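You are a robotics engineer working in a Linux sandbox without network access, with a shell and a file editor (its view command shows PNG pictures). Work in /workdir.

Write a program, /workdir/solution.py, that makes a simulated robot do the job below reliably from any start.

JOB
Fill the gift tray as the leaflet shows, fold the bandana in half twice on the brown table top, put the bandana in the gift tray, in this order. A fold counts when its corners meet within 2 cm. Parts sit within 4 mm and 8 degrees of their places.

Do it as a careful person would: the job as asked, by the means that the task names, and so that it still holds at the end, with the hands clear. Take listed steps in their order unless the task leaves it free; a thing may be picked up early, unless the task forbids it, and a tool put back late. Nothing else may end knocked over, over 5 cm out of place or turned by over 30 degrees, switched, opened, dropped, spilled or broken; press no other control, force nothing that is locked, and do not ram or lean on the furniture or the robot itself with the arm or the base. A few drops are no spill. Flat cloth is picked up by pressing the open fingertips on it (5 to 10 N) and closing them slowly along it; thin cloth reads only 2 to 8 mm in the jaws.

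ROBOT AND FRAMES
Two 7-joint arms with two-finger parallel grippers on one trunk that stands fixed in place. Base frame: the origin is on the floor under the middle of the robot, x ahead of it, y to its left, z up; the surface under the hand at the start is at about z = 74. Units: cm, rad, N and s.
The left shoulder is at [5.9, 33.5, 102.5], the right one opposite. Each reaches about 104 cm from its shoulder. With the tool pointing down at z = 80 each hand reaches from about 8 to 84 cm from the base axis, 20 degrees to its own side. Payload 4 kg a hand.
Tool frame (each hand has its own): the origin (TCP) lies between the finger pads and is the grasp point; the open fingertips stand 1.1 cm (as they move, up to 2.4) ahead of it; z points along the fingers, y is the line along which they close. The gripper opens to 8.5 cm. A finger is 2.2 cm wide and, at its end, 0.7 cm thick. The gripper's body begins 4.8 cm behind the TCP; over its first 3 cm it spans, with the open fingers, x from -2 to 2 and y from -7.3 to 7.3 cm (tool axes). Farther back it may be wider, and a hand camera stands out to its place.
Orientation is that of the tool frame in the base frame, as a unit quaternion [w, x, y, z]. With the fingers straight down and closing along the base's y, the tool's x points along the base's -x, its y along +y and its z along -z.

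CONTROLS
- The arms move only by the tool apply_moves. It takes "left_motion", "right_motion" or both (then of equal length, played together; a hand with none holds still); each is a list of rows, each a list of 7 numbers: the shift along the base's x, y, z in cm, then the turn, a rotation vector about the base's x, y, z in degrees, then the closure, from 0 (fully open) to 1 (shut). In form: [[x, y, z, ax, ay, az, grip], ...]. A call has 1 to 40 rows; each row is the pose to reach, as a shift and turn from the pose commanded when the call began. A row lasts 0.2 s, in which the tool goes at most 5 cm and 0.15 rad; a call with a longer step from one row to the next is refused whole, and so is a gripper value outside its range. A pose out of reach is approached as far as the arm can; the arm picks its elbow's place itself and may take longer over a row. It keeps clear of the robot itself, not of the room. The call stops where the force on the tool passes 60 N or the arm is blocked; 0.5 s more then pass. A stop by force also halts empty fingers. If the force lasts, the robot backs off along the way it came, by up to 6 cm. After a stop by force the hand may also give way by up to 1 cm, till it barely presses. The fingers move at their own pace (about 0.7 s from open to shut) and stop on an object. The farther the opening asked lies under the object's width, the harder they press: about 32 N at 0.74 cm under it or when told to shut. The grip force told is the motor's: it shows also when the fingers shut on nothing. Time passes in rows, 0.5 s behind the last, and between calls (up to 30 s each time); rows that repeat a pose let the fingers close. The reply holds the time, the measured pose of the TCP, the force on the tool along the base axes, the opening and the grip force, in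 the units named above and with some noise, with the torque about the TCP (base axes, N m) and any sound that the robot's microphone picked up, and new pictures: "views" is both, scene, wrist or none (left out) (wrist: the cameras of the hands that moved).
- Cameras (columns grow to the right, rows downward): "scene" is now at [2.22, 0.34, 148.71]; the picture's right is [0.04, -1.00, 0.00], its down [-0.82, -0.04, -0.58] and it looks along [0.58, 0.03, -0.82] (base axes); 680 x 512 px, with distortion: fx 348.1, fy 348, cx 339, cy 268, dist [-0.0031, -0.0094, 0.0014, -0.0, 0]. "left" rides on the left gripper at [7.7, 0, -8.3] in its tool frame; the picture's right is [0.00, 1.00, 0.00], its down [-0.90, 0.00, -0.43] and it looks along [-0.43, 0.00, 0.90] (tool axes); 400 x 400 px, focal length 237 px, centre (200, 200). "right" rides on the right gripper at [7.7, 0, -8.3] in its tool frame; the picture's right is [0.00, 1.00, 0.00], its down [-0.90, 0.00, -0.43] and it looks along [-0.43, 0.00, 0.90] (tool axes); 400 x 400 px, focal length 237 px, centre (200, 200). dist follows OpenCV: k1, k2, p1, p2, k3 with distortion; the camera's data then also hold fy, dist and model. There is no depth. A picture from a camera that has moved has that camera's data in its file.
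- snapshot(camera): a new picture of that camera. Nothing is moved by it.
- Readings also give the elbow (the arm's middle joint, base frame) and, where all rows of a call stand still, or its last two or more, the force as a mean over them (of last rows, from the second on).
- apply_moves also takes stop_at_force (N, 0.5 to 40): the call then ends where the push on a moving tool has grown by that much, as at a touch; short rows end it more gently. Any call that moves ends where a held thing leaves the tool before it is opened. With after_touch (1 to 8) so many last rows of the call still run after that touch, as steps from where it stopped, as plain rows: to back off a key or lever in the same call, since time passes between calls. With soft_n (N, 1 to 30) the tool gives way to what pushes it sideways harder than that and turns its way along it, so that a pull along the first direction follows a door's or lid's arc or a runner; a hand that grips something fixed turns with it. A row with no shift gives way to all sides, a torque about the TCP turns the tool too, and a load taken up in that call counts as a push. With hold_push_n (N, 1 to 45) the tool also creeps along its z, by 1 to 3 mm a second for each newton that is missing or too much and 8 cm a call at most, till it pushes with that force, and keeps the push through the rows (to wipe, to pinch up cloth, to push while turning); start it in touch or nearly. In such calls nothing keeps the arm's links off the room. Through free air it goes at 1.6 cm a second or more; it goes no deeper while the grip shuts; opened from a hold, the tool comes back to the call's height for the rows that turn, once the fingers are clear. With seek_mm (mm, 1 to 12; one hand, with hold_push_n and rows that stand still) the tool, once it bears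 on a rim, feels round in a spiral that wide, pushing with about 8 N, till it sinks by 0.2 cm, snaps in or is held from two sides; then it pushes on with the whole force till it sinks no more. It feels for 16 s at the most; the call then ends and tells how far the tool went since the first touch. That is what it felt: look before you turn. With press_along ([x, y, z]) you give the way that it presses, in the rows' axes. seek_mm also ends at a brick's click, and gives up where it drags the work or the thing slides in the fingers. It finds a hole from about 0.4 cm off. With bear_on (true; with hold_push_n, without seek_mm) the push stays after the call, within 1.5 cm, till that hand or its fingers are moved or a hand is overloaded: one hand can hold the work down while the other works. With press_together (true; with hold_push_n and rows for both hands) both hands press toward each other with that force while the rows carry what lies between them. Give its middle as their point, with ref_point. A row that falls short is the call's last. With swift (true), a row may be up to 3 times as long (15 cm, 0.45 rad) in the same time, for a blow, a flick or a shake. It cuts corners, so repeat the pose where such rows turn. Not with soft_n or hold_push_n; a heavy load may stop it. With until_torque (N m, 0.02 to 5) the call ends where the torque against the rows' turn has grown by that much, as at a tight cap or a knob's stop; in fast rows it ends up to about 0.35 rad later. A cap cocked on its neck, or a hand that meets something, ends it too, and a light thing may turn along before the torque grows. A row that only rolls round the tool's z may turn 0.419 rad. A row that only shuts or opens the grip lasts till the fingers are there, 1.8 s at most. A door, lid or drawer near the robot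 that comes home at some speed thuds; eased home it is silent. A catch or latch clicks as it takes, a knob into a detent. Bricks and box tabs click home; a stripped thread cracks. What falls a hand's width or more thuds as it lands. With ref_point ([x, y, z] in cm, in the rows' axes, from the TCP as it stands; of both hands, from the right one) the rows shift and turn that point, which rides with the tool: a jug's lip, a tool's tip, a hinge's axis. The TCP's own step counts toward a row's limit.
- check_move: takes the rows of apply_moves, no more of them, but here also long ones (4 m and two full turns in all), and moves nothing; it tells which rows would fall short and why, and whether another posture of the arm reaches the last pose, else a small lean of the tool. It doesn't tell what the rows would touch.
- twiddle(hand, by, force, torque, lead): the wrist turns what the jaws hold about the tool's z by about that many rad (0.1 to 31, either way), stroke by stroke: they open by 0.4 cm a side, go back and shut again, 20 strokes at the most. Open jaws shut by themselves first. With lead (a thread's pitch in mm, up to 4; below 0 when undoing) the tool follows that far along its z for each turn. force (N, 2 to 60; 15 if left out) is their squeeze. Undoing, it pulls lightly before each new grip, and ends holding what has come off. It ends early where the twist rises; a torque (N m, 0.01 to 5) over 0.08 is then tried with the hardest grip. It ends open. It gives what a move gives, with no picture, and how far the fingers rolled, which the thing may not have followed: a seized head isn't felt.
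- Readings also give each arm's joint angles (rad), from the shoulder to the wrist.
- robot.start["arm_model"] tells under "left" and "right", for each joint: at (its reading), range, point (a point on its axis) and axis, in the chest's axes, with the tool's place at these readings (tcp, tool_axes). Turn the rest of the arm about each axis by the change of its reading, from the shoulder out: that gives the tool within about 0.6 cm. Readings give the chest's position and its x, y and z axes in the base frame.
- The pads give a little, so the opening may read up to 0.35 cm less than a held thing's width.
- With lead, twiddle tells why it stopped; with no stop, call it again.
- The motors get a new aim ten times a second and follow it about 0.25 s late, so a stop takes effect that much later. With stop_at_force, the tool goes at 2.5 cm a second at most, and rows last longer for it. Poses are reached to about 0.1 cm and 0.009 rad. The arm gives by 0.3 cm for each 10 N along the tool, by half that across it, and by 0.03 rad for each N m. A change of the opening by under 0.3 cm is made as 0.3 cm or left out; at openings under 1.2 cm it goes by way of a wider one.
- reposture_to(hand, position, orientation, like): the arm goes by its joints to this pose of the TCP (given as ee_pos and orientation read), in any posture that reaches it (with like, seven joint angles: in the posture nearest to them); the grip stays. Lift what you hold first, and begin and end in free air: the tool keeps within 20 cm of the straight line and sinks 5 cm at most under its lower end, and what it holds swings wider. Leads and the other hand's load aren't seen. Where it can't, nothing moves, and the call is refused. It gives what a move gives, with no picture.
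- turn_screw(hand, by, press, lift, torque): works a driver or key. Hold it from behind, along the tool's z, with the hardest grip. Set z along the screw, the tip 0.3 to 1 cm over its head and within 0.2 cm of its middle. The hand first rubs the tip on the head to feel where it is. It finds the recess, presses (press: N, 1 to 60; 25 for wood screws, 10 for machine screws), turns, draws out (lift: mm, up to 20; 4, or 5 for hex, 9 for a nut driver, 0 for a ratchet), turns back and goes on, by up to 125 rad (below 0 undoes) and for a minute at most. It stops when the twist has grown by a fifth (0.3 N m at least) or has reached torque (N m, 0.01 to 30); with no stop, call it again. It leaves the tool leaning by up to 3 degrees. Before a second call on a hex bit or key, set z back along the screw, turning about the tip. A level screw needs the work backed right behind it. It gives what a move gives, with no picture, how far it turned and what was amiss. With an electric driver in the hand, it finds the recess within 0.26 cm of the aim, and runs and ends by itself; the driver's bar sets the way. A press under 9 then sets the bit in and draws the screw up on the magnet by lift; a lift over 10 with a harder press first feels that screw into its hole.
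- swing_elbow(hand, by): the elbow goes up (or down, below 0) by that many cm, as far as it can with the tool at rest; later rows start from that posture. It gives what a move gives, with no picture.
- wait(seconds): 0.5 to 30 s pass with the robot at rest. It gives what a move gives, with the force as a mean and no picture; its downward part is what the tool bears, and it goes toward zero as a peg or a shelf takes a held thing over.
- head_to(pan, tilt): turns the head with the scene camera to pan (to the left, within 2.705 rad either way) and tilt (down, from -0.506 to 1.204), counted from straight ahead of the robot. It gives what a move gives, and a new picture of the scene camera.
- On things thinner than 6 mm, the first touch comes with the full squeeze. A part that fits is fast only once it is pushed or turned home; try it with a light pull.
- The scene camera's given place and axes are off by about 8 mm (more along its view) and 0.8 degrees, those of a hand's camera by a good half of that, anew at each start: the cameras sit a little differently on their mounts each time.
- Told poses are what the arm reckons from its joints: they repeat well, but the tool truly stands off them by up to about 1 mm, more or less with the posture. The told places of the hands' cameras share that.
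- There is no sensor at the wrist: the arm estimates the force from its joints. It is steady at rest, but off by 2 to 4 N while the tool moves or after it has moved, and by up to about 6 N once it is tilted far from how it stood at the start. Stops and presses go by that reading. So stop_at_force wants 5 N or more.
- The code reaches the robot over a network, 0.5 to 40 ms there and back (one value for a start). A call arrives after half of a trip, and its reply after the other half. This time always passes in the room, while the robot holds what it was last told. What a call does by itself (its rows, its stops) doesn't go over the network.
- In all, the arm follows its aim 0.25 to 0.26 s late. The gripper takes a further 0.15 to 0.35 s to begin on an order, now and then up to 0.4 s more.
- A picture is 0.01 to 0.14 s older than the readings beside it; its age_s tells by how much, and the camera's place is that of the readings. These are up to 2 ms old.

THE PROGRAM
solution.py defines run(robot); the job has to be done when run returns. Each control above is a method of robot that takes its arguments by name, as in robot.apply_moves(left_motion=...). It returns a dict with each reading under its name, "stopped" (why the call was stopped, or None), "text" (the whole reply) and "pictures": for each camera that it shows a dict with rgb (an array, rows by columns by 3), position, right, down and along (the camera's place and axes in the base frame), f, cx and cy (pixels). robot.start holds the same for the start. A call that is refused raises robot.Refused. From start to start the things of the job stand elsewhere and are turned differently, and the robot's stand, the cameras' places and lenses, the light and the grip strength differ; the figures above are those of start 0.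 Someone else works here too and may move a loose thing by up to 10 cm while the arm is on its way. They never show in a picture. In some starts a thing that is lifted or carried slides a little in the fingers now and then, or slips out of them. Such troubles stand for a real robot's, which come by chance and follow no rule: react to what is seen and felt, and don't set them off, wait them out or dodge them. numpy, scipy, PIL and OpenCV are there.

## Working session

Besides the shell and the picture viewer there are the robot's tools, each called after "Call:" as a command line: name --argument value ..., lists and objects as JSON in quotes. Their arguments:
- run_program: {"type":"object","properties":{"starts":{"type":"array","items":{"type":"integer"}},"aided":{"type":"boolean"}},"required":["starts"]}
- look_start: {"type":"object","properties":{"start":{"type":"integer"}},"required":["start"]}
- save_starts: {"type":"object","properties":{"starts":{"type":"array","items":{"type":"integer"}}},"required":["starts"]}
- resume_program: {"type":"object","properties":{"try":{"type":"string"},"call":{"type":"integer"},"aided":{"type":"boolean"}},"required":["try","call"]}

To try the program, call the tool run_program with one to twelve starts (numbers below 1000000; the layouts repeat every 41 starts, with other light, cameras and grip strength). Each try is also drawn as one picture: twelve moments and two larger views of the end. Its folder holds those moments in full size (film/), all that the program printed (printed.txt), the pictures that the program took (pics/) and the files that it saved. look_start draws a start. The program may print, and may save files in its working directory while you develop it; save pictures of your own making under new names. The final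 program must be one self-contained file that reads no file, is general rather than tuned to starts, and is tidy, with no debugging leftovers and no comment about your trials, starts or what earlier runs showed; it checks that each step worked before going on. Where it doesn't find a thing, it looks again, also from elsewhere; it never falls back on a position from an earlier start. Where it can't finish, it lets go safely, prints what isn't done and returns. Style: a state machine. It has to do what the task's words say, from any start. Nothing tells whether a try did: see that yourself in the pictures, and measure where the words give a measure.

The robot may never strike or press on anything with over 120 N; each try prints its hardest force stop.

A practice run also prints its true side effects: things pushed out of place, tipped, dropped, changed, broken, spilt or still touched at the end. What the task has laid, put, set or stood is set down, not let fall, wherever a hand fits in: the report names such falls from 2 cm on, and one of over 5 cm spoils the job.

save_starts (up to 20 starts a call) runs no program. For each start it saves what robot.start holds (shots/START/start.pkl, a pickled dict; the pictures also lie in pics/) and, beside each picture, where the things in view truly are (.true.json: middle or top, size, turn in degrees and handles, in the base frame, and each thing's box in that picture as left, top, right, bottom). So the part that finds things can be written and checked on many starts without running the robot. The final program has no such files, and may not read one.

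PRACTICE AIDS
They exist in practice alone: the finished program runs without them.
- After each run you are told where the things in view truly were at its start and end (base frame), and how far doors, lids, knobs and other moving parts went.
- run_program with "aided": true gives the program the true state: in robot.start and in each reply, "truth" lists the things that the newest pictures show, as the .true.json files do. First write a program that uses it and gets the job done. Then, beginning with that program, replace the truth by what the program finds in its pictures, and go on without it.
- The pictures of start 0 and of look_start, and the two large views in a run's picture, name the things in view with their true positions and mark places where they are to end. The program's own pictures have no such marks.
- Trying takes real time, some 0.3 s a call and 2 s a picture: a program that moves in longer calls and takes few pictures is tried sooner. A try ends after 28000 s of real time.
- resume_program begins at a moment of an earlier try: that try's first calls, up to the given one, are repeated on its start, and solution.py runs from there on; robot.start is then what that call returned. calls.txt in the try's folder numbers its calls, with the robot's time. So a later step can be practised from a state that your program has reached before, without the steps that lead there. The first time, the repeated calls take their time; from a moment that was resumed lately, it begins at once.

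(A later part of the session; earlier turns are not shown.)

```bash
cd /workdir && wc -l src/*.py && cat dev/build.sh && cat dev/rep.sh && ls runs | tail -20
```

```text
   166 src/a_geom.py
    94 src/b_things.py
   351 src/c_vision.py
   198 src/d_motion.py
   332 src/e_scene.py
   597 src/f_parts.py
   444 src/g_cloth.py
   216 src/h_job.py
  2398 total
cd /workdir; cat src/*.py dev/wrap.py "$@" > solution.py; python3 -m py_compile solution.py
# anomalies and probes of runs
for d in /workdir/runs/$1*; do echo "== $(basename $d) $(grep -E '^[0-9]+ ' $d/calls.log | tail -1 | cut -d' ' -f1-4)"; grep '^!' $d/calls.log | grep -vE '^! (sym|crease|draw|pinch at|hang|laid|seen0)' | cut -c3-130; done
112_start15
112_start16
113_start16
114_start13
115_start13
116_start13
117_start13
118_start13
119_start13
120_start13
121_start206
121_start207
121_start212
121_start213
121_start229
121_start230
121_start232
121_start237
122_start229
123_start207
```

```bash
cd /workdir && cat src/a_geom.py src/b_things.py src/c_vision.py
```

```text
import collections
import functools
import heapq
import itertools

import cv2
import numpy as np
from scipy import ndimage
from scipy.spatial.transform import Rotation

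# ---------------------------------------------------------------- geometry

UP = np.array([0., 0., 1.])
norm = np.linalg.norm


def vec(*values):
    return np.array(values, float)


def unit(v):
    return np.asarray(v, float) / max(norm(v), 1e-9)


def at_height(p, z):
    return vec(p[0], p[1], z)


def at_level(points, z):
    return np.c_[points[:, :2], np.full(len(points), z)]


def level(v):
    return unit(at_height(v, 0))


def heading(v):
    return np.degrees(np.arctan2(v[1], v[0]))


def towards(degrees):
    return vec(np.cos(np.radians(degrees)), np.sin(np.radians(degrees)), 0)


def turn(rotation_vector):
    """The rotation matrix of a rotation vector in degrees."""
    return cv2.Rodrigues(np.radians(np.asarray(rotation_vector, float)))[0]


def turn_of(matrix):
    return Rotation.from_matrix(matrix).as_rotvec(degrees=True)


def angle_between(a, b):
    return np.degrees(np.arccos(np.clip(unit(a) @ unit(b), -1, 1)))


def nearest_turn(angle, reference, period=360):
    return angle + period * round((reference - angle) / period)


class Frame:
    """A rigid placement: frame(points) maps points out of it, a @ b chains two."""

    def __init__(self, p=(0, 0, 0), R=np.eye(3)):
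        self.p, self.R = np.array(p, float), np.array(R, float)

    def __call__(self, points):
        return np.asarray(points, float) @ self.R.T + self.p

    def __matmul__(self, other):
        return Frame(self(other.p), self.R @ other.R)

    @property
    def inv(self):
        return Frame(-self.R.T @ self.p, self.R.T)

    def shifted(self, by):
        return Frame(self.p + by, self.R)

    def turned(self, rotation_vector):
        """Turned about its own origin, by a vector in the outer axes."""
        return Frame(self.p, turn(rotation_vector) @ self.R)


def frame(x=0., y=0., z=0., yaw=0.):
    return Frame((x, y, z), turn((0, 0, yaw)))


class Solid:
    """An upright box or cylinder in the frame of the thing that it belongs to."""

    def __init__(self, x, y, size, z0, z1, colour=None, bore=0.):
        self.round, self.bore = np.isscalar(size), bore
        sx, sy = (size, size) if self.round else size
        self.mid, self.half = vec(x, y, (z0 + z1) / 2), vec(sx, sy, z1 - z0) / 2
        self.colour = colour

    def distance(self, points):
        """How far the points lie outside; below zero inside."""
        q = np.abs(points - self.mid)
        if self.round:
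            q = np.stack([np.hypot(q[..., 0], q[..., 1]), q[..., 2]], -1) - self.half[1:]
        else:
            q = q - self.half
        return norm(np.maximum(q, 0), axis=-1) + np.minimum(q.max(-1), 0)

    def hides(self, points, eye, grow=0.):
        """Whether the solid lies between each point and the eye."""
        o, d, half = points - self.mid, eye - points, self.half + grow
        d = np.where(np.abs(d) < 1e-9, 1e-9, d)
        a, b = (-half - o) / d, (half - o) / d
        enter, leave = np.minimum(a, b).max(1), np.maximum(a, b).min(1)
        if self.round:
            dd, od = (d[:, :2] ** 2).sum(1), (o * d)[:, :2].sum(1)
            root = np.sqrt(np.maximum(od ** 2 - dd * ((o[:, :2] ** 2).sum(1) - half[0] ** 2), 0))
            enter, leave = np.maximum(enter, (-od - root) / dd), np.minimum(leave, (root - od) / dd)
        return np.minimum(leave, 1) > np.maximum(enter, 0)

    def grown(self, by):
        size = 2 * (self.half[0] if self.round else self.half[:2]) + 2 * by
        return Solid(*self.mid[:2], size, self.mid[2] - 1.1 * self.half[2], self.mid[2] + 1.1 * self.half[2], self.colour, self.bore - 2 * by)

    def skin(self, step):
        """Points on the surface, and the outward area vector that each stands for."""
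        def spread(half):
            n = max(2, int(round(2 * half / step)))
            return ((np.arange(n) + .5) / n * 2 - 1) * half, 2 * half / n
        rows = []
        for axis in [2] if self.round else range(3):
            i, j = (axis + 1) % 3, (axis + 2) % 3
            (us, du), (vs, dv) = spread(self.half[i]), spread(self.half[j])
            for u, v, side in itertools.product(us, vs, (-1, 1)):
                if not self.round or self.bore / 2 <= np.hypot(u, v) < self.half[0]:
                    rows.append(np.r_[np.roll([side * self.half[axis], u, v], axis), np.roll([side * du * dv, 0, 0], axis)])
        if self.round:
            (arcs, du), (zs, dv) = spread(np.pi * self.half[0]), spread(self.half[2])
            for arc, z in itertools.product(arcs, zs):
                out = towards(np.degrees(arc / self.half[0]))
                rows.append(np.r_[out * self.half[0] + z * UP, out * du * dv])
        return np.array(rows)[:, :3] + self.mid, np.array(rows)[:, 3:]


def line(a, b, step=.3):
    """An edge as rows of point and direction."""
    a, b = vec(*a), vec(*b)
    n = int(np.clip(norm(b - a) / step, 2, 24))
    margin = min(.25 / norm(b - a), .3)
    return np.c_[a + np.linspace(margin, 1 - margin, n)[:, None] * (b - a), np.tile(unit(b - a), (n, 1))]


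def circle(x, y, z, diameter):
    a = np.linspace(0, 2 * np.pi, int(8 + 8 * diameter), endpoint=False)
    c, s = np.cos(a), np.sin(a)
    return np.c_[x + c * diameter / 2, y + s * diameter / 2, 0 * a + z, -s, c, 0 * a]


def rectangle(x, y, z, size):
    corners = [(x + i * size[0] / 2, y + j * size[1] / 2, z) for i, j in ((-1, -1), (1, -1), (1, 1), (-1, 1))]
    return np.vstack([line(corners[k - 1], corners[k]) for k in range(4)])


def box_edges(size, z0, z1):
    posts = [line((i * size[0] / 2, j * size[1] / 2, z0), (i * size[0] / 2, j * size[1] / 2, z1))
             for i in (-1, 1) for j in (-1, 1)]
    return np.vstack([rectangle(0, 0, z0, size), rectangle(0, 0, z1, size)] + posts)


# ---------------------------------------------------------------- the things (cm)

TABLE = 74.
TRAY_SIZE, TRAY_HEIGHT, TRAY_WALL = (21.8, 28.4), 3., .4
SLOT_Y, INSERT_Y, BED_Y = 6.93, 10.86, -3.9       # the divider, the insert and the bandana in the tray
INSERT_TOP, POCKET_DEPTH, WELL_DEPTH = 3.8, 1.6, 1.6
POCKET_X = {'yellow': -8.2, 'green': -5.1, 'blue': -2., 'pink': 1.1}
WELL_X, PEG_X, PEG_TOP, RING_HEIGHT = 4.75, 8.39, 6.6, 1.5
CLOTH_SIDE, DOT_PITCH = 33., 2.82


class Thing:
    """A rigid thing: its shape and its looks.

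    solids are its body, looks the coloured shapes by which it is found, edges the lines by which it is
    measured, spins the turns about its upright axis that leave it as it was, and rests the ways it may lie
    other than upright. hoops are further edges of a round thing that show when it lies on its side.
    A pale thing's edges are lighter inside than outside, which tells them from others near by."""

    def __init__(self, name, solids, edges, spins=(0,), looks=None, grain=.45, rests=(), hoops=(), pale=False):
        self.name, self.solids, self.edges, self.spins, self.hoops, self.pale = name, solids, np.vstack(edges), spins, hoops, pale
        self.looks, self.grain, self.rests = looks or solids, grain, [Frame(), *rests]
        self.radius = norm(solids[0].mid[:2]) + norm(solids[0].half[:2])
        self.points = np.vstack([solid.skin(.7)[0] for solid in solids] + [self.edges[::2, :3]])

    def on_its_flank(self, pose):
        return self.solids[0].round and abs(pose.R[2, 2]) < .6

    def looks_in(self, pose):
        radius, _, half = self.solids[0].half
        return [Solid(0, 0, 2 * radius, 0, 2 * half, self.looks[0].colour)] if self.on_its_flank(pose) else self.looks

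    def edges_in(self, pose, eye):
        if not self.on_its_flank(pose):
            return self.edges
        local, (radius, _, half) = pose.inv(eye), self.solids[0].half
        spread = np.degrees(np.arccos(radius / max(norm(local[:2]), radius)))
        feet = [radius * towards(heading(local) + side * spread) for side in (1, -1)]
        return np.vstack([self.edges, *self.hoops, *(line(foot, foot + 2 * half * UP, .15) for foot in feet)])

    def distance(self, points, pose):
        local = pose.inv(points)
        return np.min([solid.distance(local) for solid in self.solids], 0)


def lying(rotation_vector, height):
    return Frame(height * UP, turn(rotation_vector))


def upright(pose):
    return pose.R[2, 2] > .8


def alike(pose, other, thing):
    """Whether two poses of a thing are the same for all that matters to a grip."""
    angle = min(norm(turn_of(pose.R @ frame(yaw=spin).R @ other.R.T)) for spin in thing.spins)
    return norm(pose.p - other.p) < .7 and angle < 8


def make_things():
    """Each thing stands on the origin of its own frame."""
    (width, length), any_spin = TRAY_SIZE, range(0, 360, 15)
    walls = [Solid(side * (width - TRAY_WALL) / 2, 0, (TRAY_WALL, length), 0, TRAY_HEIGHT) for side in (-1, 1)]
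    walls += [Solid(0, side * (length - TRAY_WALL) / 2, (width, TRAY_WALL), 0, TRAY_HEIGHT) for side in (-1, 1)]
    ribs = [(i * 10.25, SLOT_Y + j * .85) for i in (-1, 1) for j in (-1, 1)]
    things = [
        Thing('tray', walls + [Solid(0, 0, TRAY_SIZE, 0, TRAY_WALL)] + [Solid(x, y, (.5, .4), 0, TRAY_HEIGHT) for x, y in ribs],
              [box_edges((21.86, 28.4), 0, TRAY_HEIGHT)],
              looks=[Solid(0, 0, TRAY_SIZE, 0, TRAY_HEIGHT, 'pale')], grain=2., pale=True),
        Thing('divider', [Solid(0, 0, (20.9, 1.2), 0, 3.6, 'gold')],
              [box_edges((20.9, 1.22), 0, 3.56)] + [line((x, -.61, z), (x, .61, z), .15) for x in (-10.45, 10.45) for z in (0, 3.56)], (0, 180), grain=.8,
              rests=[lying((90, 0, 0), .6), lying((0, 7.2, 0), 1.3), lying((0, 0, 0), TRAY_HEIGHT - TRAY_WALL)]),
        Thing('insert', [Solid(0, 0, (20, 5.6), 0, INSERT_TOP, 'red'), Solid(PEG_X, 0, 1.5, INSERT_TOP, PEG_TOP, 'red')],
              [box_edges((20, 5.56), 0, INSERT_TOP), circle(WELL_X, 0, INSERT_TOP, 3.3), circle(PEG_X, 0, PEG_TOP, 1.5)]
              + [rectangle(x, 0, INSERT_TOP, (2.48, 1.67)) for x in POCKET_X.values()]
              + [circle(x, -1.85, INSERT_TOP, 1.2) for x in POCKET_X.values()], grain=1.,
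              rests=[lying((90, 0, 0), 2.8), lying((-90, 0, 0), 2.8), lying((0, 171.7, 0), 5.2)]),
        Thing('pot', [Solid(0, 0, 3.2, 0, 3.3)], [circle(0, 0, 0, 3.15), circle(0, 0, 3.2, 3.22)], any_spin,
              looks=[Solid(0, 0, 3.2, 2.2, 3.2, 'pale')], rests=[lying((0, 90, 0), 1.6)],
              hoops=[circle(0, 0, z, 3.2) for z in (2.08, 2.44)]),
        Thing('leaflet', [Solid(0, 0, (42, .4), 0, 29.7)], [line((-21, 0, 0), (21, 0, 0))]),
        Thing('left hand', [Solid(0, 0, (4, 12), -5, 2.5), Solid(0, 0, (8, 14.6), -30, -5), Solid(7.7, 0, (4, 4), -11, -7.5)],
              [line((0, 0, -30), (0, 0, 0))])]
    for colour in POCKET_X:
        body, cap = Solid(0, 0, (2.4, 1.6), 0, 3.5, 'gold' if colour == 'yellow' else colour), Solid(0, 0, 1.3, 3.5, 5, 'gold')
        things.append(Thing(colour, [body, cap], [box_edges((2.37, 1.53), 0, 3.43), circle(0, 0, 4.93, 1.3)], (0, 180),
                            rests=[lying((90, 0, 0), .8), lying((0, 90, 0), 1.2)]))
    for name, looks in (('gold ring', Solid(0, 0, 2.6, .4, RING_HEIGHT, 'gold', 1.5)), ('silver ring', Solid(0, 0, 2.7, 1.4, 1.45, 'pale', 1.8))):
        things.append(Thing(name, [Solid(0, 0, 2.6, 0, RING_HEIGHT)], [circle(0, 0, 1.46, 2.61), circle(0, 0, 1.46, 1.93)],
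                            any_spin, looks=[looks], grain=.3, rests=[lying((0, 90, 0), 1.3)],
                            hoops=[circle(0, 0, .02, 2.61), circle(0, 0, .02, 1.93)]))
    return {thing.name: thing for thing in things}


# ---------------------------------------------------------------- seeing

def tip_reach(opening):
    """How far the fingertips stand ahead of the TCP."""
    return np.sqrt(32.66 - (opening / 2 - .55) ** 2) - 3.255


def finger_shades(opening):
    """Boxes in the tool frame that cover all that the palm and the fingers hide from the hand's camera."""
    tip, palm = tip_reach(opening), Solid(0, 0, (3.6, 7), -8, -4.9)
    return [palm] + [Solid(0, side * (opening / 2 + middle), size, tip - far, tip - near) for side in (-1, 1)
                     for middle, size, far, near in ((.6, (2.6, 1.6), 2, -.2), (1., (2.8, 2.4), 4, 1.2), (1.9, (3.6, 4.2), 7.5, 3))]


def filled(mask):
    """A mask rid of specks, with its narrow gaps and its holes closed."""
    mask = cv2.morphologyEx(mask.astype(np.uint8), cv2.MORPH_OPEN, np.ones((2, 2), np.uint8))
    return ndimage.binary_fill_holes(cv2.morphologyEx(mask, cv2.MORPH_CLOSE, np.ones((15, 15), np.uint8)))


class Camera:
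    """What is learnt about one camera: the error of its mount (cm, degrees), and how it shows the table's brown."""

    def __init__(self):
        self.mount, self.calibrated, self.brown = np.zeros(6), False, None


class View:
    """One picture, with the camera that took it, its hand's tool at that moment, and points along the arms in view."""

    def __init__(self, picture, camera, tool=None, opening=0., limbs=()):
        axes = np.array([picture['right'], picture['down'], picture['along']]).T
        self.told = Frame(picture['position'], Rotation.from_matrix(axes).as_matrix())
        self.camera, self.tool, self.limbs = camera, tool, limbs
        self.shades = finger_shades(opening) if tool else []
        self.f, self.centre = vec(picture['f'], picture.get('fy', picture['f'])), vec(picture['cx'], picture['cy']) - .5
        rgb = np.asarray(picture['rgb'], np.float32)
        if picture.get('dist') is not None:
            lens = np.array([[self.f[0], 0, self.centre[0]], [0, self.f[1], self.centre[1]], [0, 0, 1]])
            rgb = cv2.undistort(rgb, lens, vec(*picture['dist']))
        self.rgb, self.size = cv2.GaussianBlur(rgb, (0, 0), .7), vec(*rgb.shape[1::-1])

    def colour(self):
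        """A mask for each colour, told by red and blue against green and by brightness, all against the table's."""
        if self.camera.brown is None:
            self.camera.brown = self.table_colour()
        logs = np.log(self.rgb + 4) - self.camera.brown
        red, blue, light = logs[..., 0] - logs[..., 1], logs[..., 2] - logs[..., 1], logs.mean(2)
        brown = (np.abs(red) < .12) & (np.abs(blue + 1.7 * red) < .15)
        reddish = (red > .05) & (blue > .08) & (blue + red > .28)
        return {
            'brown': brown,
            'gold': (blue + 2 * red < -.21) & (blue < -.04) & (red > -.2) & (red < .3),
            'green': (red < -.2) & (blue < np.minimum(-.25 - red, .15)),
            'teal': (red < -.62) & (blue > .22) & (blue < .52),
            'blue': (red < -.1) & (blue > .2 + .7 * np.minimum(-red, .3) + .25 * np.maximum(-.45 - red, 0)),
            'red': reddish,
            'pink': reddish & (red - light < .65),
            'pale': (red > -.45) & (red < -.13) & (blue > .02) & (blue < .43) & (light > -.1),
            'black': (light < -.6) & (red < -.1) & (blue > .05) & (blue < .4)}

    @property
    def eye(self):
        return self.told @ Frame(self.camera.mount[:3], turn(self.camera.mount[3:]))
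< truncated lines 328-368 >
...self.project(points), 4)
        for thing, pose in placed.items():
            local, origin = pose.inv(points), pose.inv(eye)
            for solid in thing.solids:
                seen &= ~solid.hides(local, origin, -.09 if thing is own else .1)
        for solid in self.shades:
            seen &= ~solid.hides(self.tool.inv(points), self.tool.inv(eye))
        return seen

    def cover(self, placed):
        """A mask of the pixels that the arms, the fingers and the placed things take up."""
        mask = np.zeros(self.rgb.shape[:2], np.uint8)
        corners = np.array(list(itertools.product((-1, 1), repeat=3)))
        shapes = [(pose, solid, 1.5 if thing.name == 'leaflet' else .3) for thing, pose in placed.items() for solid in thing.solids]
        for pose, solid, margin in shapes + [(self.tool, solid, 0) for solid in self.shades]:
            points = pose(solid.mid + corners * (solid.half + margin))
            if self.eye.inv(points)[:, 2].max() > 1:
                cv2.fillConvexPoly(mask, cv2.convexHull(np.round(self.project(points)).astype(np.int32)), 1)
        for point in self.limbs:
            depth = self.eye.inv(point)[2]
            if depth > 12:
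                cv2.circle(mask, np.round(self.project(point)).astype(int).tolist(), int(8 * self.f[0] / depth), 1, -1)
        return mask > 0

    def cloth(self):
        """A mask of the bandana with its white pattern."""
        return filled(self.colour['teal'])

    def pattern(self):
        """A mask of the white pattern in a picture from close over the bandana, where nothing else is so poor in red."""
        red, green, _ = np.moveaxis(self.rgb, 2, 0)
        teal = red < .7 * green
        return filled(teal) & ~teal & (red > .75 * np.median(green[teal]))


class Finder:
    """Finds a thing by colour: a pose is good where its shape covers its colours and just outside they end."""

    def __init__(self, thing, views, others):
        self.thing, self.views, self.maps = thing, views, []
        colours = [solid.colour for solid in thing.looks]
        for view in views:
            unknown = view.cover(others) | view.colour['black'] | view.cloth()
            against = np.where(view.colour['brown'], -1, -.3)
            self.maps.append(np.array([np.pad(np.where(view.colour[c], 1, against) * ~unknown, 1) for c in colours]))

    def skin(self, looks, grow):
        skins = [solid.grown(grow).skin(self.thing.grain) for solid in looks]
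        parts = [(points, areas, np.full(len(points), index)) for index, (points, areas) in enumerate(skins)]
        points, areas, colour = (np.concatenate(column) for column in zip(*parts))
        scatter = np.random.default_rng(0).uniform(-.4, .4, points.shape) * self.thing.grain
        return points + np.cross(scatter, areas / norm(areas, axis=1, keepdims=True)), areas, colour

    def rate(self, skins, R, p):
        """For each pose its score, and the share of its visible area that shows its colours."""
        sums = np.zeros((2, 3, len(p)))
        for view, evidence in zip(self.views, self.maps):
            eye = view.eye
            spin, shift = (eye.R.T @ R).astype(np.float32), eye.inv(p).astype(np.float32)
            for k, (points, areas, colour) in enumerate(skins):
                q = spin @ points.T.astype(np.float32) + shift[:, :, None]
                depth = np.maximum(q[:, 2], 2)
                area = np.maximum(-((spin @ areas.T.astype(np.float32)) * q).sum(1), 0) / depth ** 3 * view.f[0] ** 2
                u, v = (np.clip(q[:, i] / depth * view.f[i] + view.centre[i] + 1.5, 0, view.size[i] + 1).astype(int) for i in (0, 1))
                found = evidence[colour, v, u]
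                sums[k] += (area * found).sum(1), (area * (found > 0)).sum(1), (area * (found != 0)).sum(1)
        (score, coloured, seen), (_, coloured_wide, seen_wide) = sums
        spill = np.clip((coloured_wide - coloured) / np.maximum(seen_wide - seen, .15 * seen + 1), 0, 1)
        return score + .3 * coloured - 1.2 * spill * coloured, coloured / (seen + 10)

    def spots(self, z, rng):
        """Places at the level z within the blobs of the thing's colour; the middle of a blob of about its size counts most."""
        spots, chances = [], []
        for view, evidence in zip(self.views, self.maps):
            _, labels, blobs, centres = cv2.connectedComponentsWithStats((evidence[0, 1:-1, 1:-1] > 0).astype(np.uint8))
            v, u = np.nonzero(labels)
            area = blobs[labels[v, u], cv2.CC_STAT_AREA] * (norm(view.ground(np.c_[u, v], z) - view.eye.p, axis=1) / view.f[0]) ** 2
            ratio = area / (4 * self.thing.looks[0].half[0] * self.thing.looks[0].half[1])
            inward = (rng.uniform(size=len(u)) ** .3 * (ratio < 3))[:, None]
            spots.append(view.ground(np.c_[u, v] * (1 - inward) + centres[labels[v, u]] * inward, z))
            chances.append(np.minimum(3 * ratio, 1) / np.maximum(ratio / 3, 1) ** 2)
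        return np.vstack(spots), np.concatenate(chances)

    def search(self, allowed, floor, rest, rng=np.random.default_rng(0)):
        """The best pose in this way of resting whose place passes the test allowed, and its share; None if nothing shows.

        With no floor given, the thing may be tilted from that way and lie on top of others."""
        looks, loose = self.thing.looks_in(rest), floor is None
        height, skins = rest(looks[0].mid)[2], [self.skin(looks, grow) for grow in (0, .7 * self.thing.grain)]
        levels = TABLE + height + np.linspace(0, 5, 9)[:None if loose else 1]
        spots, chances = (np.concatenate(column) for column in zip(*(self.spots(z, rng) for z in levels)))
        chances = chances * allowed(spots)
        if not chances.any():
            return None
        count, swing = int(np.clip(np.count_nonzero(chances), 400, 2500)), 50 / self.thing.radius
        tries = np.c_[spots[rng.choice(len(spots), count, p=chances / chances.sum())], rng.normal(size=(count, 3)) * (999, 15 * loose, 15 * loose)]
        for spread in np.repeat((2., 1.4, 1., .7, .5, .3, .2, .12, .07), 1 + loose):
            if not loose:
                tries[:, 2] = floor(tries) + height
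            R = Rotation.from_euler('ZYX', tries[:, 3:], degrees=True).as_matrix() @ rest.R
            p = tries[:, :3] - R @ looks[0].mid
            score, share = self.rate(skins, R, p)
            order = np.argsort(-np.where(allowed(p), score, -np.inf))[:int(4 + 25 * spread)]
            scatter = spread * self.thing.grain * vec(1, 1, 1, swing, loose * swing, loose * 20)
            tries = np.vstack([tries[order], np.repeat(tries[order], 8, 0) + rng.normal(size=(8 * len(order), 6)) * scatter])
            tries[len(order)::4, 3] += 90 * (spread > .9)
        return Frame(p[order[0]], R[order[0]]), share[order[0]]


class Match:
    """The edges of a picture that lie nearest to the visible edges of a thing, within about sigma pixels."""

    def __init__(self, view, thing, placed, sigma):
        self.view, self.thing, pose = view, thing, placed[thing]
        edges = thing.edges_in(pose, view.eye.p)
        rays = edges[:, :3] - pose.inv(view.eye.p)
        end_on = np.abs((rays * edges[:, 3:]).sum(1)) > .95 * norm(rays, axis=1)
        edges = edges[view.sees(pose(edges[:, :3]), placed, thing) & ~end_on]
        self.points, self.count, self.agreeing = edges[:, :3], len(edges), 0
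        if not len(edges):
            return
        pixels = view.project(pose(self.points))
        along = view.project(pose(self.points + .05 * edges[:, 3:])) - pixels
        self.normals = along[:, ::-1] * (1, -1) / np.maximum(norm(along, axis=1, keepdims=True), 1e-9)
        steps = np.arange(-3 * sigma - 1, 3 * sigma + 1.01, .5)
        profile = view.sample(pixels[:, None] + self.normals[:, None] * steps[:, None])
        change, steps = profile[:, 2:] - profile[:, :-2], steps[1:-1]
        slope = norm(change, axis=2)
        if thing.pale:
            slope *= (change[..., 2] > 0) | (edges[:, 5:] > 0)
        peak = np.pad((slope[:, 1:-1] >= slope[:, 2:]) & (slope[:, 1:-1] >= slope[:, :-2]), ((0, 0), (1, 1)))
        k = np.clip((peak * np.minimum(slope, 30) * np.exp(-.5 * (steps / sigma) ** 2)).argmax(1), 1, len(steps) - 2)
        rows = np.arange(len(k))
        before, top, after = slope[rows, k - 1], slope[rows, k], slope[rows, k + 1]
        offset = steps[k] + .25 * (before - after) / np.minimum(before - 2 * top + after, -1e-6) * peak[rows, k]
        self.pixels = pixels + self.normals * offset[:, None]
        self.weights = np.clip((top - 3) / 12, 0, 1) * peak[rows, k]
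        self.agreeing = int(((self.weights > .2) & (np.abs(offset) < 1.3)).sum())

    def linear(self, pose):
        """The misses in pixels, and how they change with the thing's pose and with the camera's mount."""
        eye, points = self.view.eye, pose(self.points)
        q = eye.inv(points)
        across = self.normals * self.view.f / q[:, 2:]
        a = np.c_[across, -(across * q[:, :2]).sum(1) / q[:, 2]]
        world = a @ eye.R.T
        miss = ((self.view.project(points) - self.pixels) * self.normals).sum(1)
        return miss, np.c_[world, np.radians(np.cross(points - pose.p, world))], -np.c_[a, np.radians(np.cross(q, a))]


def freedom(shifts, turns, axes=np.eye(3)):
    """How far a pose may be off along and about the given axes (cm, degrees), as the weights of a prior."""
    return np.kron(np.eye(2), axes) @ np.diag(1 / np.r_[shifts, turns] ** 2) @ np.kron(np.eye(2), axes.T)


ON_THE_TABLE, ANYHOW = freedom((3, 3, .02), (.02, .02, 30)), freedom((1, 1, 1), (20, 20, 20))


def solve(matches, placed, priors, sigma, camera=None):
    """Moves the things in priors (thing: expected pose and freedom), and the camera's mount, onto the matches."""
    slot = {thing: np.arange(6) + 6 * k + 6 for k, thing in enumerate(priors)}
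    for _ in range(3):
        H, g = np.zeros((6 + 6 * len(slot),) * 2), np.zeros(6 + 6 * len(slot))
        H[:6, :6] = np.eye(6) * (3 if camera else 1e12)
        g[:6] = 3 * camera.mount if camera else 0
        for thing, (expected, weight) in priors.items():
            H[np.ix_(slot[thing], slot[thing])] = weight
            g[slot[thing]] = weight @ np.r_[placed[thing].p - expected.p, turn_of(placed[thing].R @ expected.R.T)]
        for match in matches:
            if match.count:
                miss, by_pose, by_mount = match.linear(placed[match.thing])
                J, index = np.c_[by_mount, by_pose], np.r_[:6, slot[match.thing]]
                weight = match.weights / (1 + (miss / (.6 * sigma)) ** 2) ** 2
                H[np.ix_(index, index)] += J.T @ (weight[:, None] * J)
                g[index] += J.T @ (weight * miss)
        step = -np.linalg.solve(H, g)
        for thing, index in slot.items():
            placed[thing] = placed[thing].shifted(step[index[:3]]).turned(step[index[3:]])
        if camera:
            camera.mount = camera.mount + step[:6]


def fit(views, placed, priors, camera=None, sigmas=(4, 3, 2, 1.4, 1)):
    """Fits the things in priors to the pictures' edges. Tells for each how many edge points agree, and their share."""
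    catch = min(view.f[0] / norm(view.eye.p - placed[thing].p) * thing.pale for view in views for thing in priors)
    for sigma in [wide for wide in (10, 6.5) if wide < catch] + list(sigmas):
        matches = [Match(view, thing, placed, sigma) for view in views for thing in priors]
        solve(matches, placed, priors, sigma, camera)
    result = {}
    for thing in priors:
        agreeing, count = np.sum([(m.agreeing, m.count) for m in matches if m.thing is thing], 0)
        result[thing] = agreeing, agreeing / max(count, 1)
    return result


def find_leaflet(view, others):
    """The leaflet's pose by its foot: a pale line as long as itself, with bare table before it and beside it."""
    x, y = np.meshgrid(np.arange(30, 130, .5), np.arange(-100, 60, .5), indexing='ij')
    pixels, known = view.project(np.stack([x, y, 0 * x + TABLE], -1)), ~view.cover(others) & ~view.cloth()
    contrast = view.sample(pixels, (known * (view.colour['pale'] * 1. - view.colour['brown'])).astype(np.float32)) * view.inside(pixels)
    offsets, best = np.stack(np.meshgrid(*[np.arange(-30, 30.1, .5)] * 2, 0, indexing='ij'), -1)[:, :, 0], (.55, None)
    for yaw in range(-130, -49, 2):
        along, behind, _ = np.moveaxis(frame(yaw=yaw).inv(offsets), -1, 0)
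        face, front = (np.abs(along) < 20.5) & (behind > 0) & (behind < 1.5), (np.abs(along) < 21) & (behind < 0) & (behind > -1.5)
        beside = (np.abs(along) > 22) & (np.abs(along) < 27) & (behind > 0) & (behind < 1.5)
        score = cv2.filter2D(contrast, -1, .4 * face / face.sum() - .3 * front / front.sum() - .3 * beside / beside.sum())
        k = np.unravel_index(score.argmax(), score.shape)
        if score[k] > best[0]:
            best = score[k], frame(x[k], y[k], TABLE, yaw) @ Frame(R=turn((-27, 0, 0)))
    print('  leaflet', best[0], best[1] and (best[1].p, heading(best[1].R[:, 0])))  #D
    return best[1]


def divider_slip(view, pose):
    """How far the held divider is off this pose along itself, by where its gold ends under the camera."""
    end, steps = np.sign(pose.inv(view.eye.p)[0]), np.arange(-1.6, 1.61, .04)
    pixels = view.project(pose([[(end * (10.45 + step), 0, z) for step in steps] for z in (0, 3.56)]))
    gold = view.sample(pixels, view.colour['gold'].astype(np.float32)).min(0)
    last = np.argmax(np.cumsum(gold - .5))
    return end * steps[last] if 5 < last < len(steps) - 5 and view.inside(pixels[:, last + 4]).all() else 0.


def lid_shows(view, pose):
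    """Whether the dark band under the pot's lid is at the end of it where this pose has the lid."""
    facing, heights = heading(pose.inv(view.eye.p)), np.arange(.3, 2.91, .1)
    points = pose([[1.6 * towards(facing + aside) + z * UP for z in heights] for aside in range(-30, 31, 10)])
    blue = view.sample(view.project(points))[..., 2].mean(0)
    return heights[np.argmax(ndimage.grey_closing(blue, 9) - blue)] > 1.6


def rib_signs(views, placed, tray):
    """How much more the tray's walls show ribs where its pose expects them than at the other end."""
    signs = []
    for end in (1, -1):
        total = 1e-6
        for view, side in itertools.product(views, (-1, 1)):
            grid = np.stack(np.meshgrid(side * np.linspace(10.1, 10.4, 4), end * (SLOT_Y + np.arange(-2, 2.01, .1)), (2.4, 2.95),
                                        indexing='ij'), -1)
            points = placed[tray](grid.transpose(0, 2, 1, 3).reshape(8, -1, 3))
            if view.sees(points[-1], {t: pose for t, pose in placed.items() if t is not tray}).all():
                light = np.log(view.sample(view.project(points)).mean(2) + 4).reshape(4, 2, -1).mean(0)
                total += np.abs(light - ndimage.gaussian_filter1d(light, 6, mode='nearest'))[:, 6:-6].mean()
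        signs.append(total)
    return signs[0] / signs[1]
```

```bash
cd /workdir && sed -n 62,112p src/c_vision.py; cat src/d_motion.py
```

```text
            'pale': (red > -.45) & (red < -.13) & (blue > .02) & (blue < .43) & (light > -.1),
            'black': (light < -.6) & (red < -.1) & (blue > .05) & (blue < .4)}

    @property
    def eye(self):
        return self.told @ Frame(self.camera.mount[:3], turn(self.camera.mount[3:]))

    def logs_at(self, points):
        pixels = self.project(points)
        return np.log(self.sample(pixels[None, self.inside(pixels)])[0] + 4)

    def table_colour(self):
        """The commonest brown in the direction of the table top."""
        found = self.logs_at(np.array(list(itertools.product(range(35, 90), range(-65, 45), [TABLE])), float))
        tint, middle = found[:, [0, 2]] - found[:, [1]], vec(.33, -.38)
        for width in (.18, .13, .1, .1):
            apart = norm(tint - middle, axis=1)
            chosen = apart <= max(width, np.quantile(apart, .05))
            middle = np.median(tint[chosen], 0)
        return np.median(found[chosen], 0)

    def take_colours_from(self, tray_pose):
        """The table's sheen shifts its colour in close views; the tray's matt floor is the steadier standard."""
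        floor = np.array(list(itertools.product(range(-6, 7), range(-8, 9), [TRAY_WALL])), float)
        self.camera.brown = np.median(self.logs_at(tray_pose(floor)), 0) - (.58, .815, 1.)

    def project(self, points):
        q = self.eye.inv(points)
        return q[..., :2] / np.maximum(q[..., 2:], .5) * self.f + self.centre

    def inside(self, pixels, margin=1):
        return ((pixels >= margin) & (pixels <= self.size - 1 - margin)).all(-1)

    def ground(self, pixels, z):
        """Where the rays of these pixels meet the level z."""
        eye = self.eye
        rays = np.c_[(pixels - self.centre) / self.f, np.ones(len(pixels))] @ eye.R.T
        return eye.p + rays * ((z - eye.p[2]) / np.minimum(rays[:, 2], -.05))[:, None]

    def sample(self, pixels, image=None):
        pixels = pixels.astype(np.float32)
        return cv2.remap(self.rgb if image is None else image, pixels[..., 0], pixels[..., 1], cv2.INTER_CUBIC,
                         borderMode=cv2.BORDER_REPLICATE)

    def sees(self, points, placed, own=None):
        """Which points are in the picture and hidden neither by the fingers nor by the placed things."""
        eye, seen = self.eye.p, self.inside(self.project(points), 4)
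        for thing, pose in placed.items():
            local, origin = pose.inv(points), pose.inv(eye)
            for solid in thing.solids:
                seen &= ~solid.hides(local, origin, -.09 if thing is own else .1)


# ---------------------------------------------------------------- moving

HANDS, WIDE_OPEN = ('left', 'right'), 8.5
FINGERS_DOWN = np.diag([-1., 1., -1.])
WRIST_TO_TCP, ARM_SPAN = 30.95, (28., 71.5)        # the span from shoulder to wrist in which the arm works well
RESTING_JOINTS = [-.4, .35, .9, 1.7, -.3, 1.2, .3]


class Trouble(Exception):
    """A step that did not work."""


class Stance:
    """A tool pose as its TCP, its yaw (counted on past a full turn) and the lean of the fingers, with the opening."""

    def __init__(self, p, yaw, lean=(0, 0), opening=WIDE_OPEN):
        self.p, self.yaw, self.lean, self.opening = vec(*p), float(yaw), vec(*lean[:2]), opening

    @classmethod
    def of(cls, tool, near_yaw, opening):
        fingers = tool.R[:, 2]
        lean = level(fingers) * angle_between(fingers, -UP)
        upright = turn(np.cross(lean, UP)).T @ tool.R @ FINGERS_DOWN
        return cls(tool.p, nearest_turn(heading(upright[:, 0]), near_yaw), lean, opening)

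    @classmethod
    def by_tips(cls, tips, yaw, lean, opening):
        stance = cls(tips, yaw, lean, opening)
        return stance.but(by=-stance.tool.R[:, 2] * tip_reach(opening))

    @property
    def tool(self):
        return Frame(self.p, turn((self.lean[1], -self.lean[0], 0)) @ turn((0, 0, self.yaw)) @ FINGERS_DOWN)

    def but(self, by=(0, 0, 0), z=None, opening=None):
        p = self.p + by
        return Stance(p if z is None else at_height(p, z), self.yaw, self.lean, self.opening if opening is None else opening)

    def mix(self, other, t):
        """The stance part of the way to another. A lean that has gone round with the yaw does so on the way: the load stays level."""
        spin, lean, final = other.yaw - self.yaw, complex(*self.lean), complex(*other.lean)
        round_with = min((0, np.radians(spin)), key=lambda angle: abs(final * np.exp(-1j * angle) - lean))
        lean = (lean + (final * np.exp(-1j * round_with) - lean) * t) * np.exp(1j * round_with * t)
        return Stance(self.p + (other.p - self.p) * t, self.yaw + spin * t, (lean.real, lean.imag), self.opening + (other.opening - self.opening) * t)

    def steps_to(self, other, step):
        turning = np.hypot(other.yaw - self.yaw, 1.3 * norm(other.lean - self.lean))
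        return max(1, int(np.ceil(max(norm(other.p - self.p) / step, turning / min(8, 3 + 4 * step)) - 1e-6)))


class Arm:
    """The kinematics of one arm, to try a way in thought before going it."""

    def __init__(self, start, hand):
        model, chest = start['arm_model'][hand], Frame(start['chest position'], np.array(start['chest axes']).T)
        self.zero, self.range = vec(*model['at']), np.array(model['range'])
        self.pivots, self.axes = chest(model['point']), [unit(chest.R @ axis) for axis in model['axis']]
        self.tool = chest @ Frame(model['tcp'], Rotation.from_matrix(np.array(model['tool_axes']).T).as_matrix())
        self.shoulder = vec(5.9, 33.5 if hand == 'left' else -33.5, 102.5)

    def bearing(self, p):
        return heading(p - self.shoulder)

    def span(self, tool):
        return norm(tool.p - WRIST_TO_TCP * tool.R[:, 2] - self.shoulder)

    def stance(self, tool, opening):
        """The stance of this tool pose that keeps the last joint nearest to its middle."""
        return Stance.of(tool, self.bearing(tool.p) + 180, opening)

    def braced(self, stance, push):
        """The stance to ask for so that the arm, which gives up and outward, takes this one under a downward push."""
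        outward = level(stance.p - self.shoulder) * push
        return Stance(stance.p - .024 * outward - .075 * push * UP, stance.yaw, stance.lean - .05 * outward[:2], stance.opening)

    def forward(self, q):
        R, shift, pivots, axes = np.eye(3), np.zeros(3), [], []
        for pivot, axis, angle in zip(self.pivots, self.axes, q - self.zero):
            pivots.append(R @ pivot + shift)
            axes.append(R @ axis)
            R = R @ cv2.Rodrigues(axis * angle)[0]
            shift = pivots[-1] - R @ pivot
        p = R @ self.tool.p + shift
        return p, R @ self.tool.R, np.vstack([np.cross(axes, p - np.array(pivots)).T, 30 * np.array(axes).T])

    def follow(self, q, stances):
        """The joint angles at the end of a way through these stances; None where the arm can't go it."""
        q = vec(*q)
        slack = np.minimum(np.minimum(q - self.range[:, 0], self.range[:, 1] - q) - .03, .08)
        for a, b in zip(stances, stances[1:]):
            n = int(np.ceil(a.steps_to(b, 5) / 2))
            for goal in (a.mix(b, (k + 1) / n).tool for k in range(n)):
                for _ in range(10):
                    p, R, J = self.forward(q)
                    miss = np.r_[goal.p - p, 30 * cv2.Rodrigues(goal.R @ R.T)[0].ravel()]
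                    if norm(miss) < .15:
                        break
                    q += J.T @ np.linalg.solve(J @ J.T + .5 * np.eye(6), miss * min(1, 6 / norm(miss)))
                else:
                    return None
                if (q < self.range[:, 0] + slack).any() or (q > self.range[:, 1] - slack).any():
                    return None
        return q


class Body:
    """The robot: its arms, its cameras and its latest readings."""

    def __init__(self, robot):
        self.robot, self.reading = robot, robot.start
        self.arms = {hand: Arm(robot.start, hand) for hand in HANDS}
        self.cameras = {name: Camera() for name in HANDS + ('scene',)}
        self.asked = {hand: WIDE_OPEN for hand in HANDS}

    def joints(self, hand):
        return self.reading[hand + '_joint angles']

    def width(self, hand):
        return self.reading[hand + '_gripper_width']

    def holds(self, hand):
        return self.reading[hand + '_grasp_force'] > 3 and self.width(hand) > .12

    def tool(self, hand):
        w, x, y, z = self.reading[hand + '_orientation']
        return Frame(self.reading[hand + '_ee_pos'], Rotation.from_quat([x, y, z, w]).as_matrix())

    def stance(self, hand):
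        tool, roll = self.tool(hand), np.degrees(self.joints(hand)[6]) * (1 if hand == 'right' else -1)
        return Stance.of(tool, self.arms[hand].bearing(tool.p) + 180 + roll, self.asked[hand])

    def can_go(self, hand, way):
        return self.arms[hand].follow(self.joints(hand), [self.stance(hand)] + way) is not None

    def view(self, name):
        self.reading = {**self.reading, **self.robot.snapshot(camera=name)}
        picture, camera = self.reading['pictures'][name], self.cameras[name]
        if name in HANDS:
            return View(picture, camera, self.tool(name), self.width(name))
        return View(picture, camera, limbs=np.vstack([self.limbs(hand) for hand in HANDS]))

    def limbs(self, hand):
        """Points along an arm, from the trunk to the hand."""
        shoulder, tool = self.arms[hand].shoulder, self.tool(hand)
        joints = [shoulder * (0, .3, 1), shoulder, self.reading[hand + '_elbow'], tool((0, 0, -WRIST_TO_TCP)), tool((0, 0, -5))]
        return np.vstack([np.linspace(a, b, 12) for a, b in zip(joints, joints[1:])])

    def go(self, ways, step=4.5, rest=0, **options):
        """Takes each hand through its list of stances, all in step. Tells why the move was stopped, or None."""
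        rows, last = {hand: [] for hand in ways}, {hand: self.stance(hand) for hand in ways}
        for goals in zip(*ways.values()):
            n = max(last[hand].steps_to(goal, step) for hand, goal in zip(ways, goals))
            for hand, goal in zip(ways, goals):
                rows[hand] += [last[hand].mix(goal, (k + 1) / n) for k in range(n)]
                last[hand] = goal
        rows = {hand: rows[hand] + [last[hand]] * rest for hand in ways}
        while any(rows.values()):
            now = {hand: self.stance(hand) for hand in ways}
            n = min(sum(1 for _ in itertools.takewhile(lambda s: abs(s.yaw - now[hand].yaw) < 160, rows[hand][:40])) for hand in ways)
            stopped = self.send({hand: rows[hand][:n] for hand in ways}, options)
            if stopped:
                return stopped
            if not options and any(norm(self.tool(hand).p - rows[hand][n - 1].p) > 1.5 for hand in ways):
                return 'the arm fell short'
            rows = {hand: rows[hand][n:] for hand in ways}
        return None

    def motions(self, rows):
        tools = {hand: self.tool(hand) for hand in rows}
        return {hand + '_motion': [[*(s.p - tool.p).tolist(), *turn_of(s.tool.R @ tool.R.T).tolist(),
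                                    float(np.clip(1 - s.opening / WIDE_OPEN, 0, 1))] for s in rows[hand]] for hand, tool in tools.items()}

    def send(self, rows, options):
        self.reading = self.robot.apply_moves(**self.motions(rows), **options)
        self.asked.update({hand: stances[-1].opening for hand, stances in rows.items()})
        return self.reading['stopped']

    def can_go_together(self, ways):
        """Asks the robot whether the arms can go these ways in step without meeting."""
        text = self.robot.check_move(**self.motions(ways))['text']
        print('  check', text[:200])  #D
        return 'every row is in reach' in text

    def move(self, hand, *way, **settings):
        """A move through free air, which has to arrive."""
        stopped = self.go({hand: way}, **settings)
        if stopped:
            raise Trouble(f'the {hand} hand was stopped: {stopped}')

    def reposture(self, hand, stance):
        """Takes an arm by its joints to a stance at its side, which also undoes any winding up of its joints."""
        x, y, z, w = Rotation.from_matrix(stance.tool.R).as_quat().tolist()
        self.reading = self.robot.reposture_to(hand=hand, position=stance.p.tolist(), orientation=[w, x, y, z], like=RESTING_JOINTS)

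    def grip(self, hand, opening):
        return self.go({hand: [self.stance(hand).but(opening=opening)]})
```

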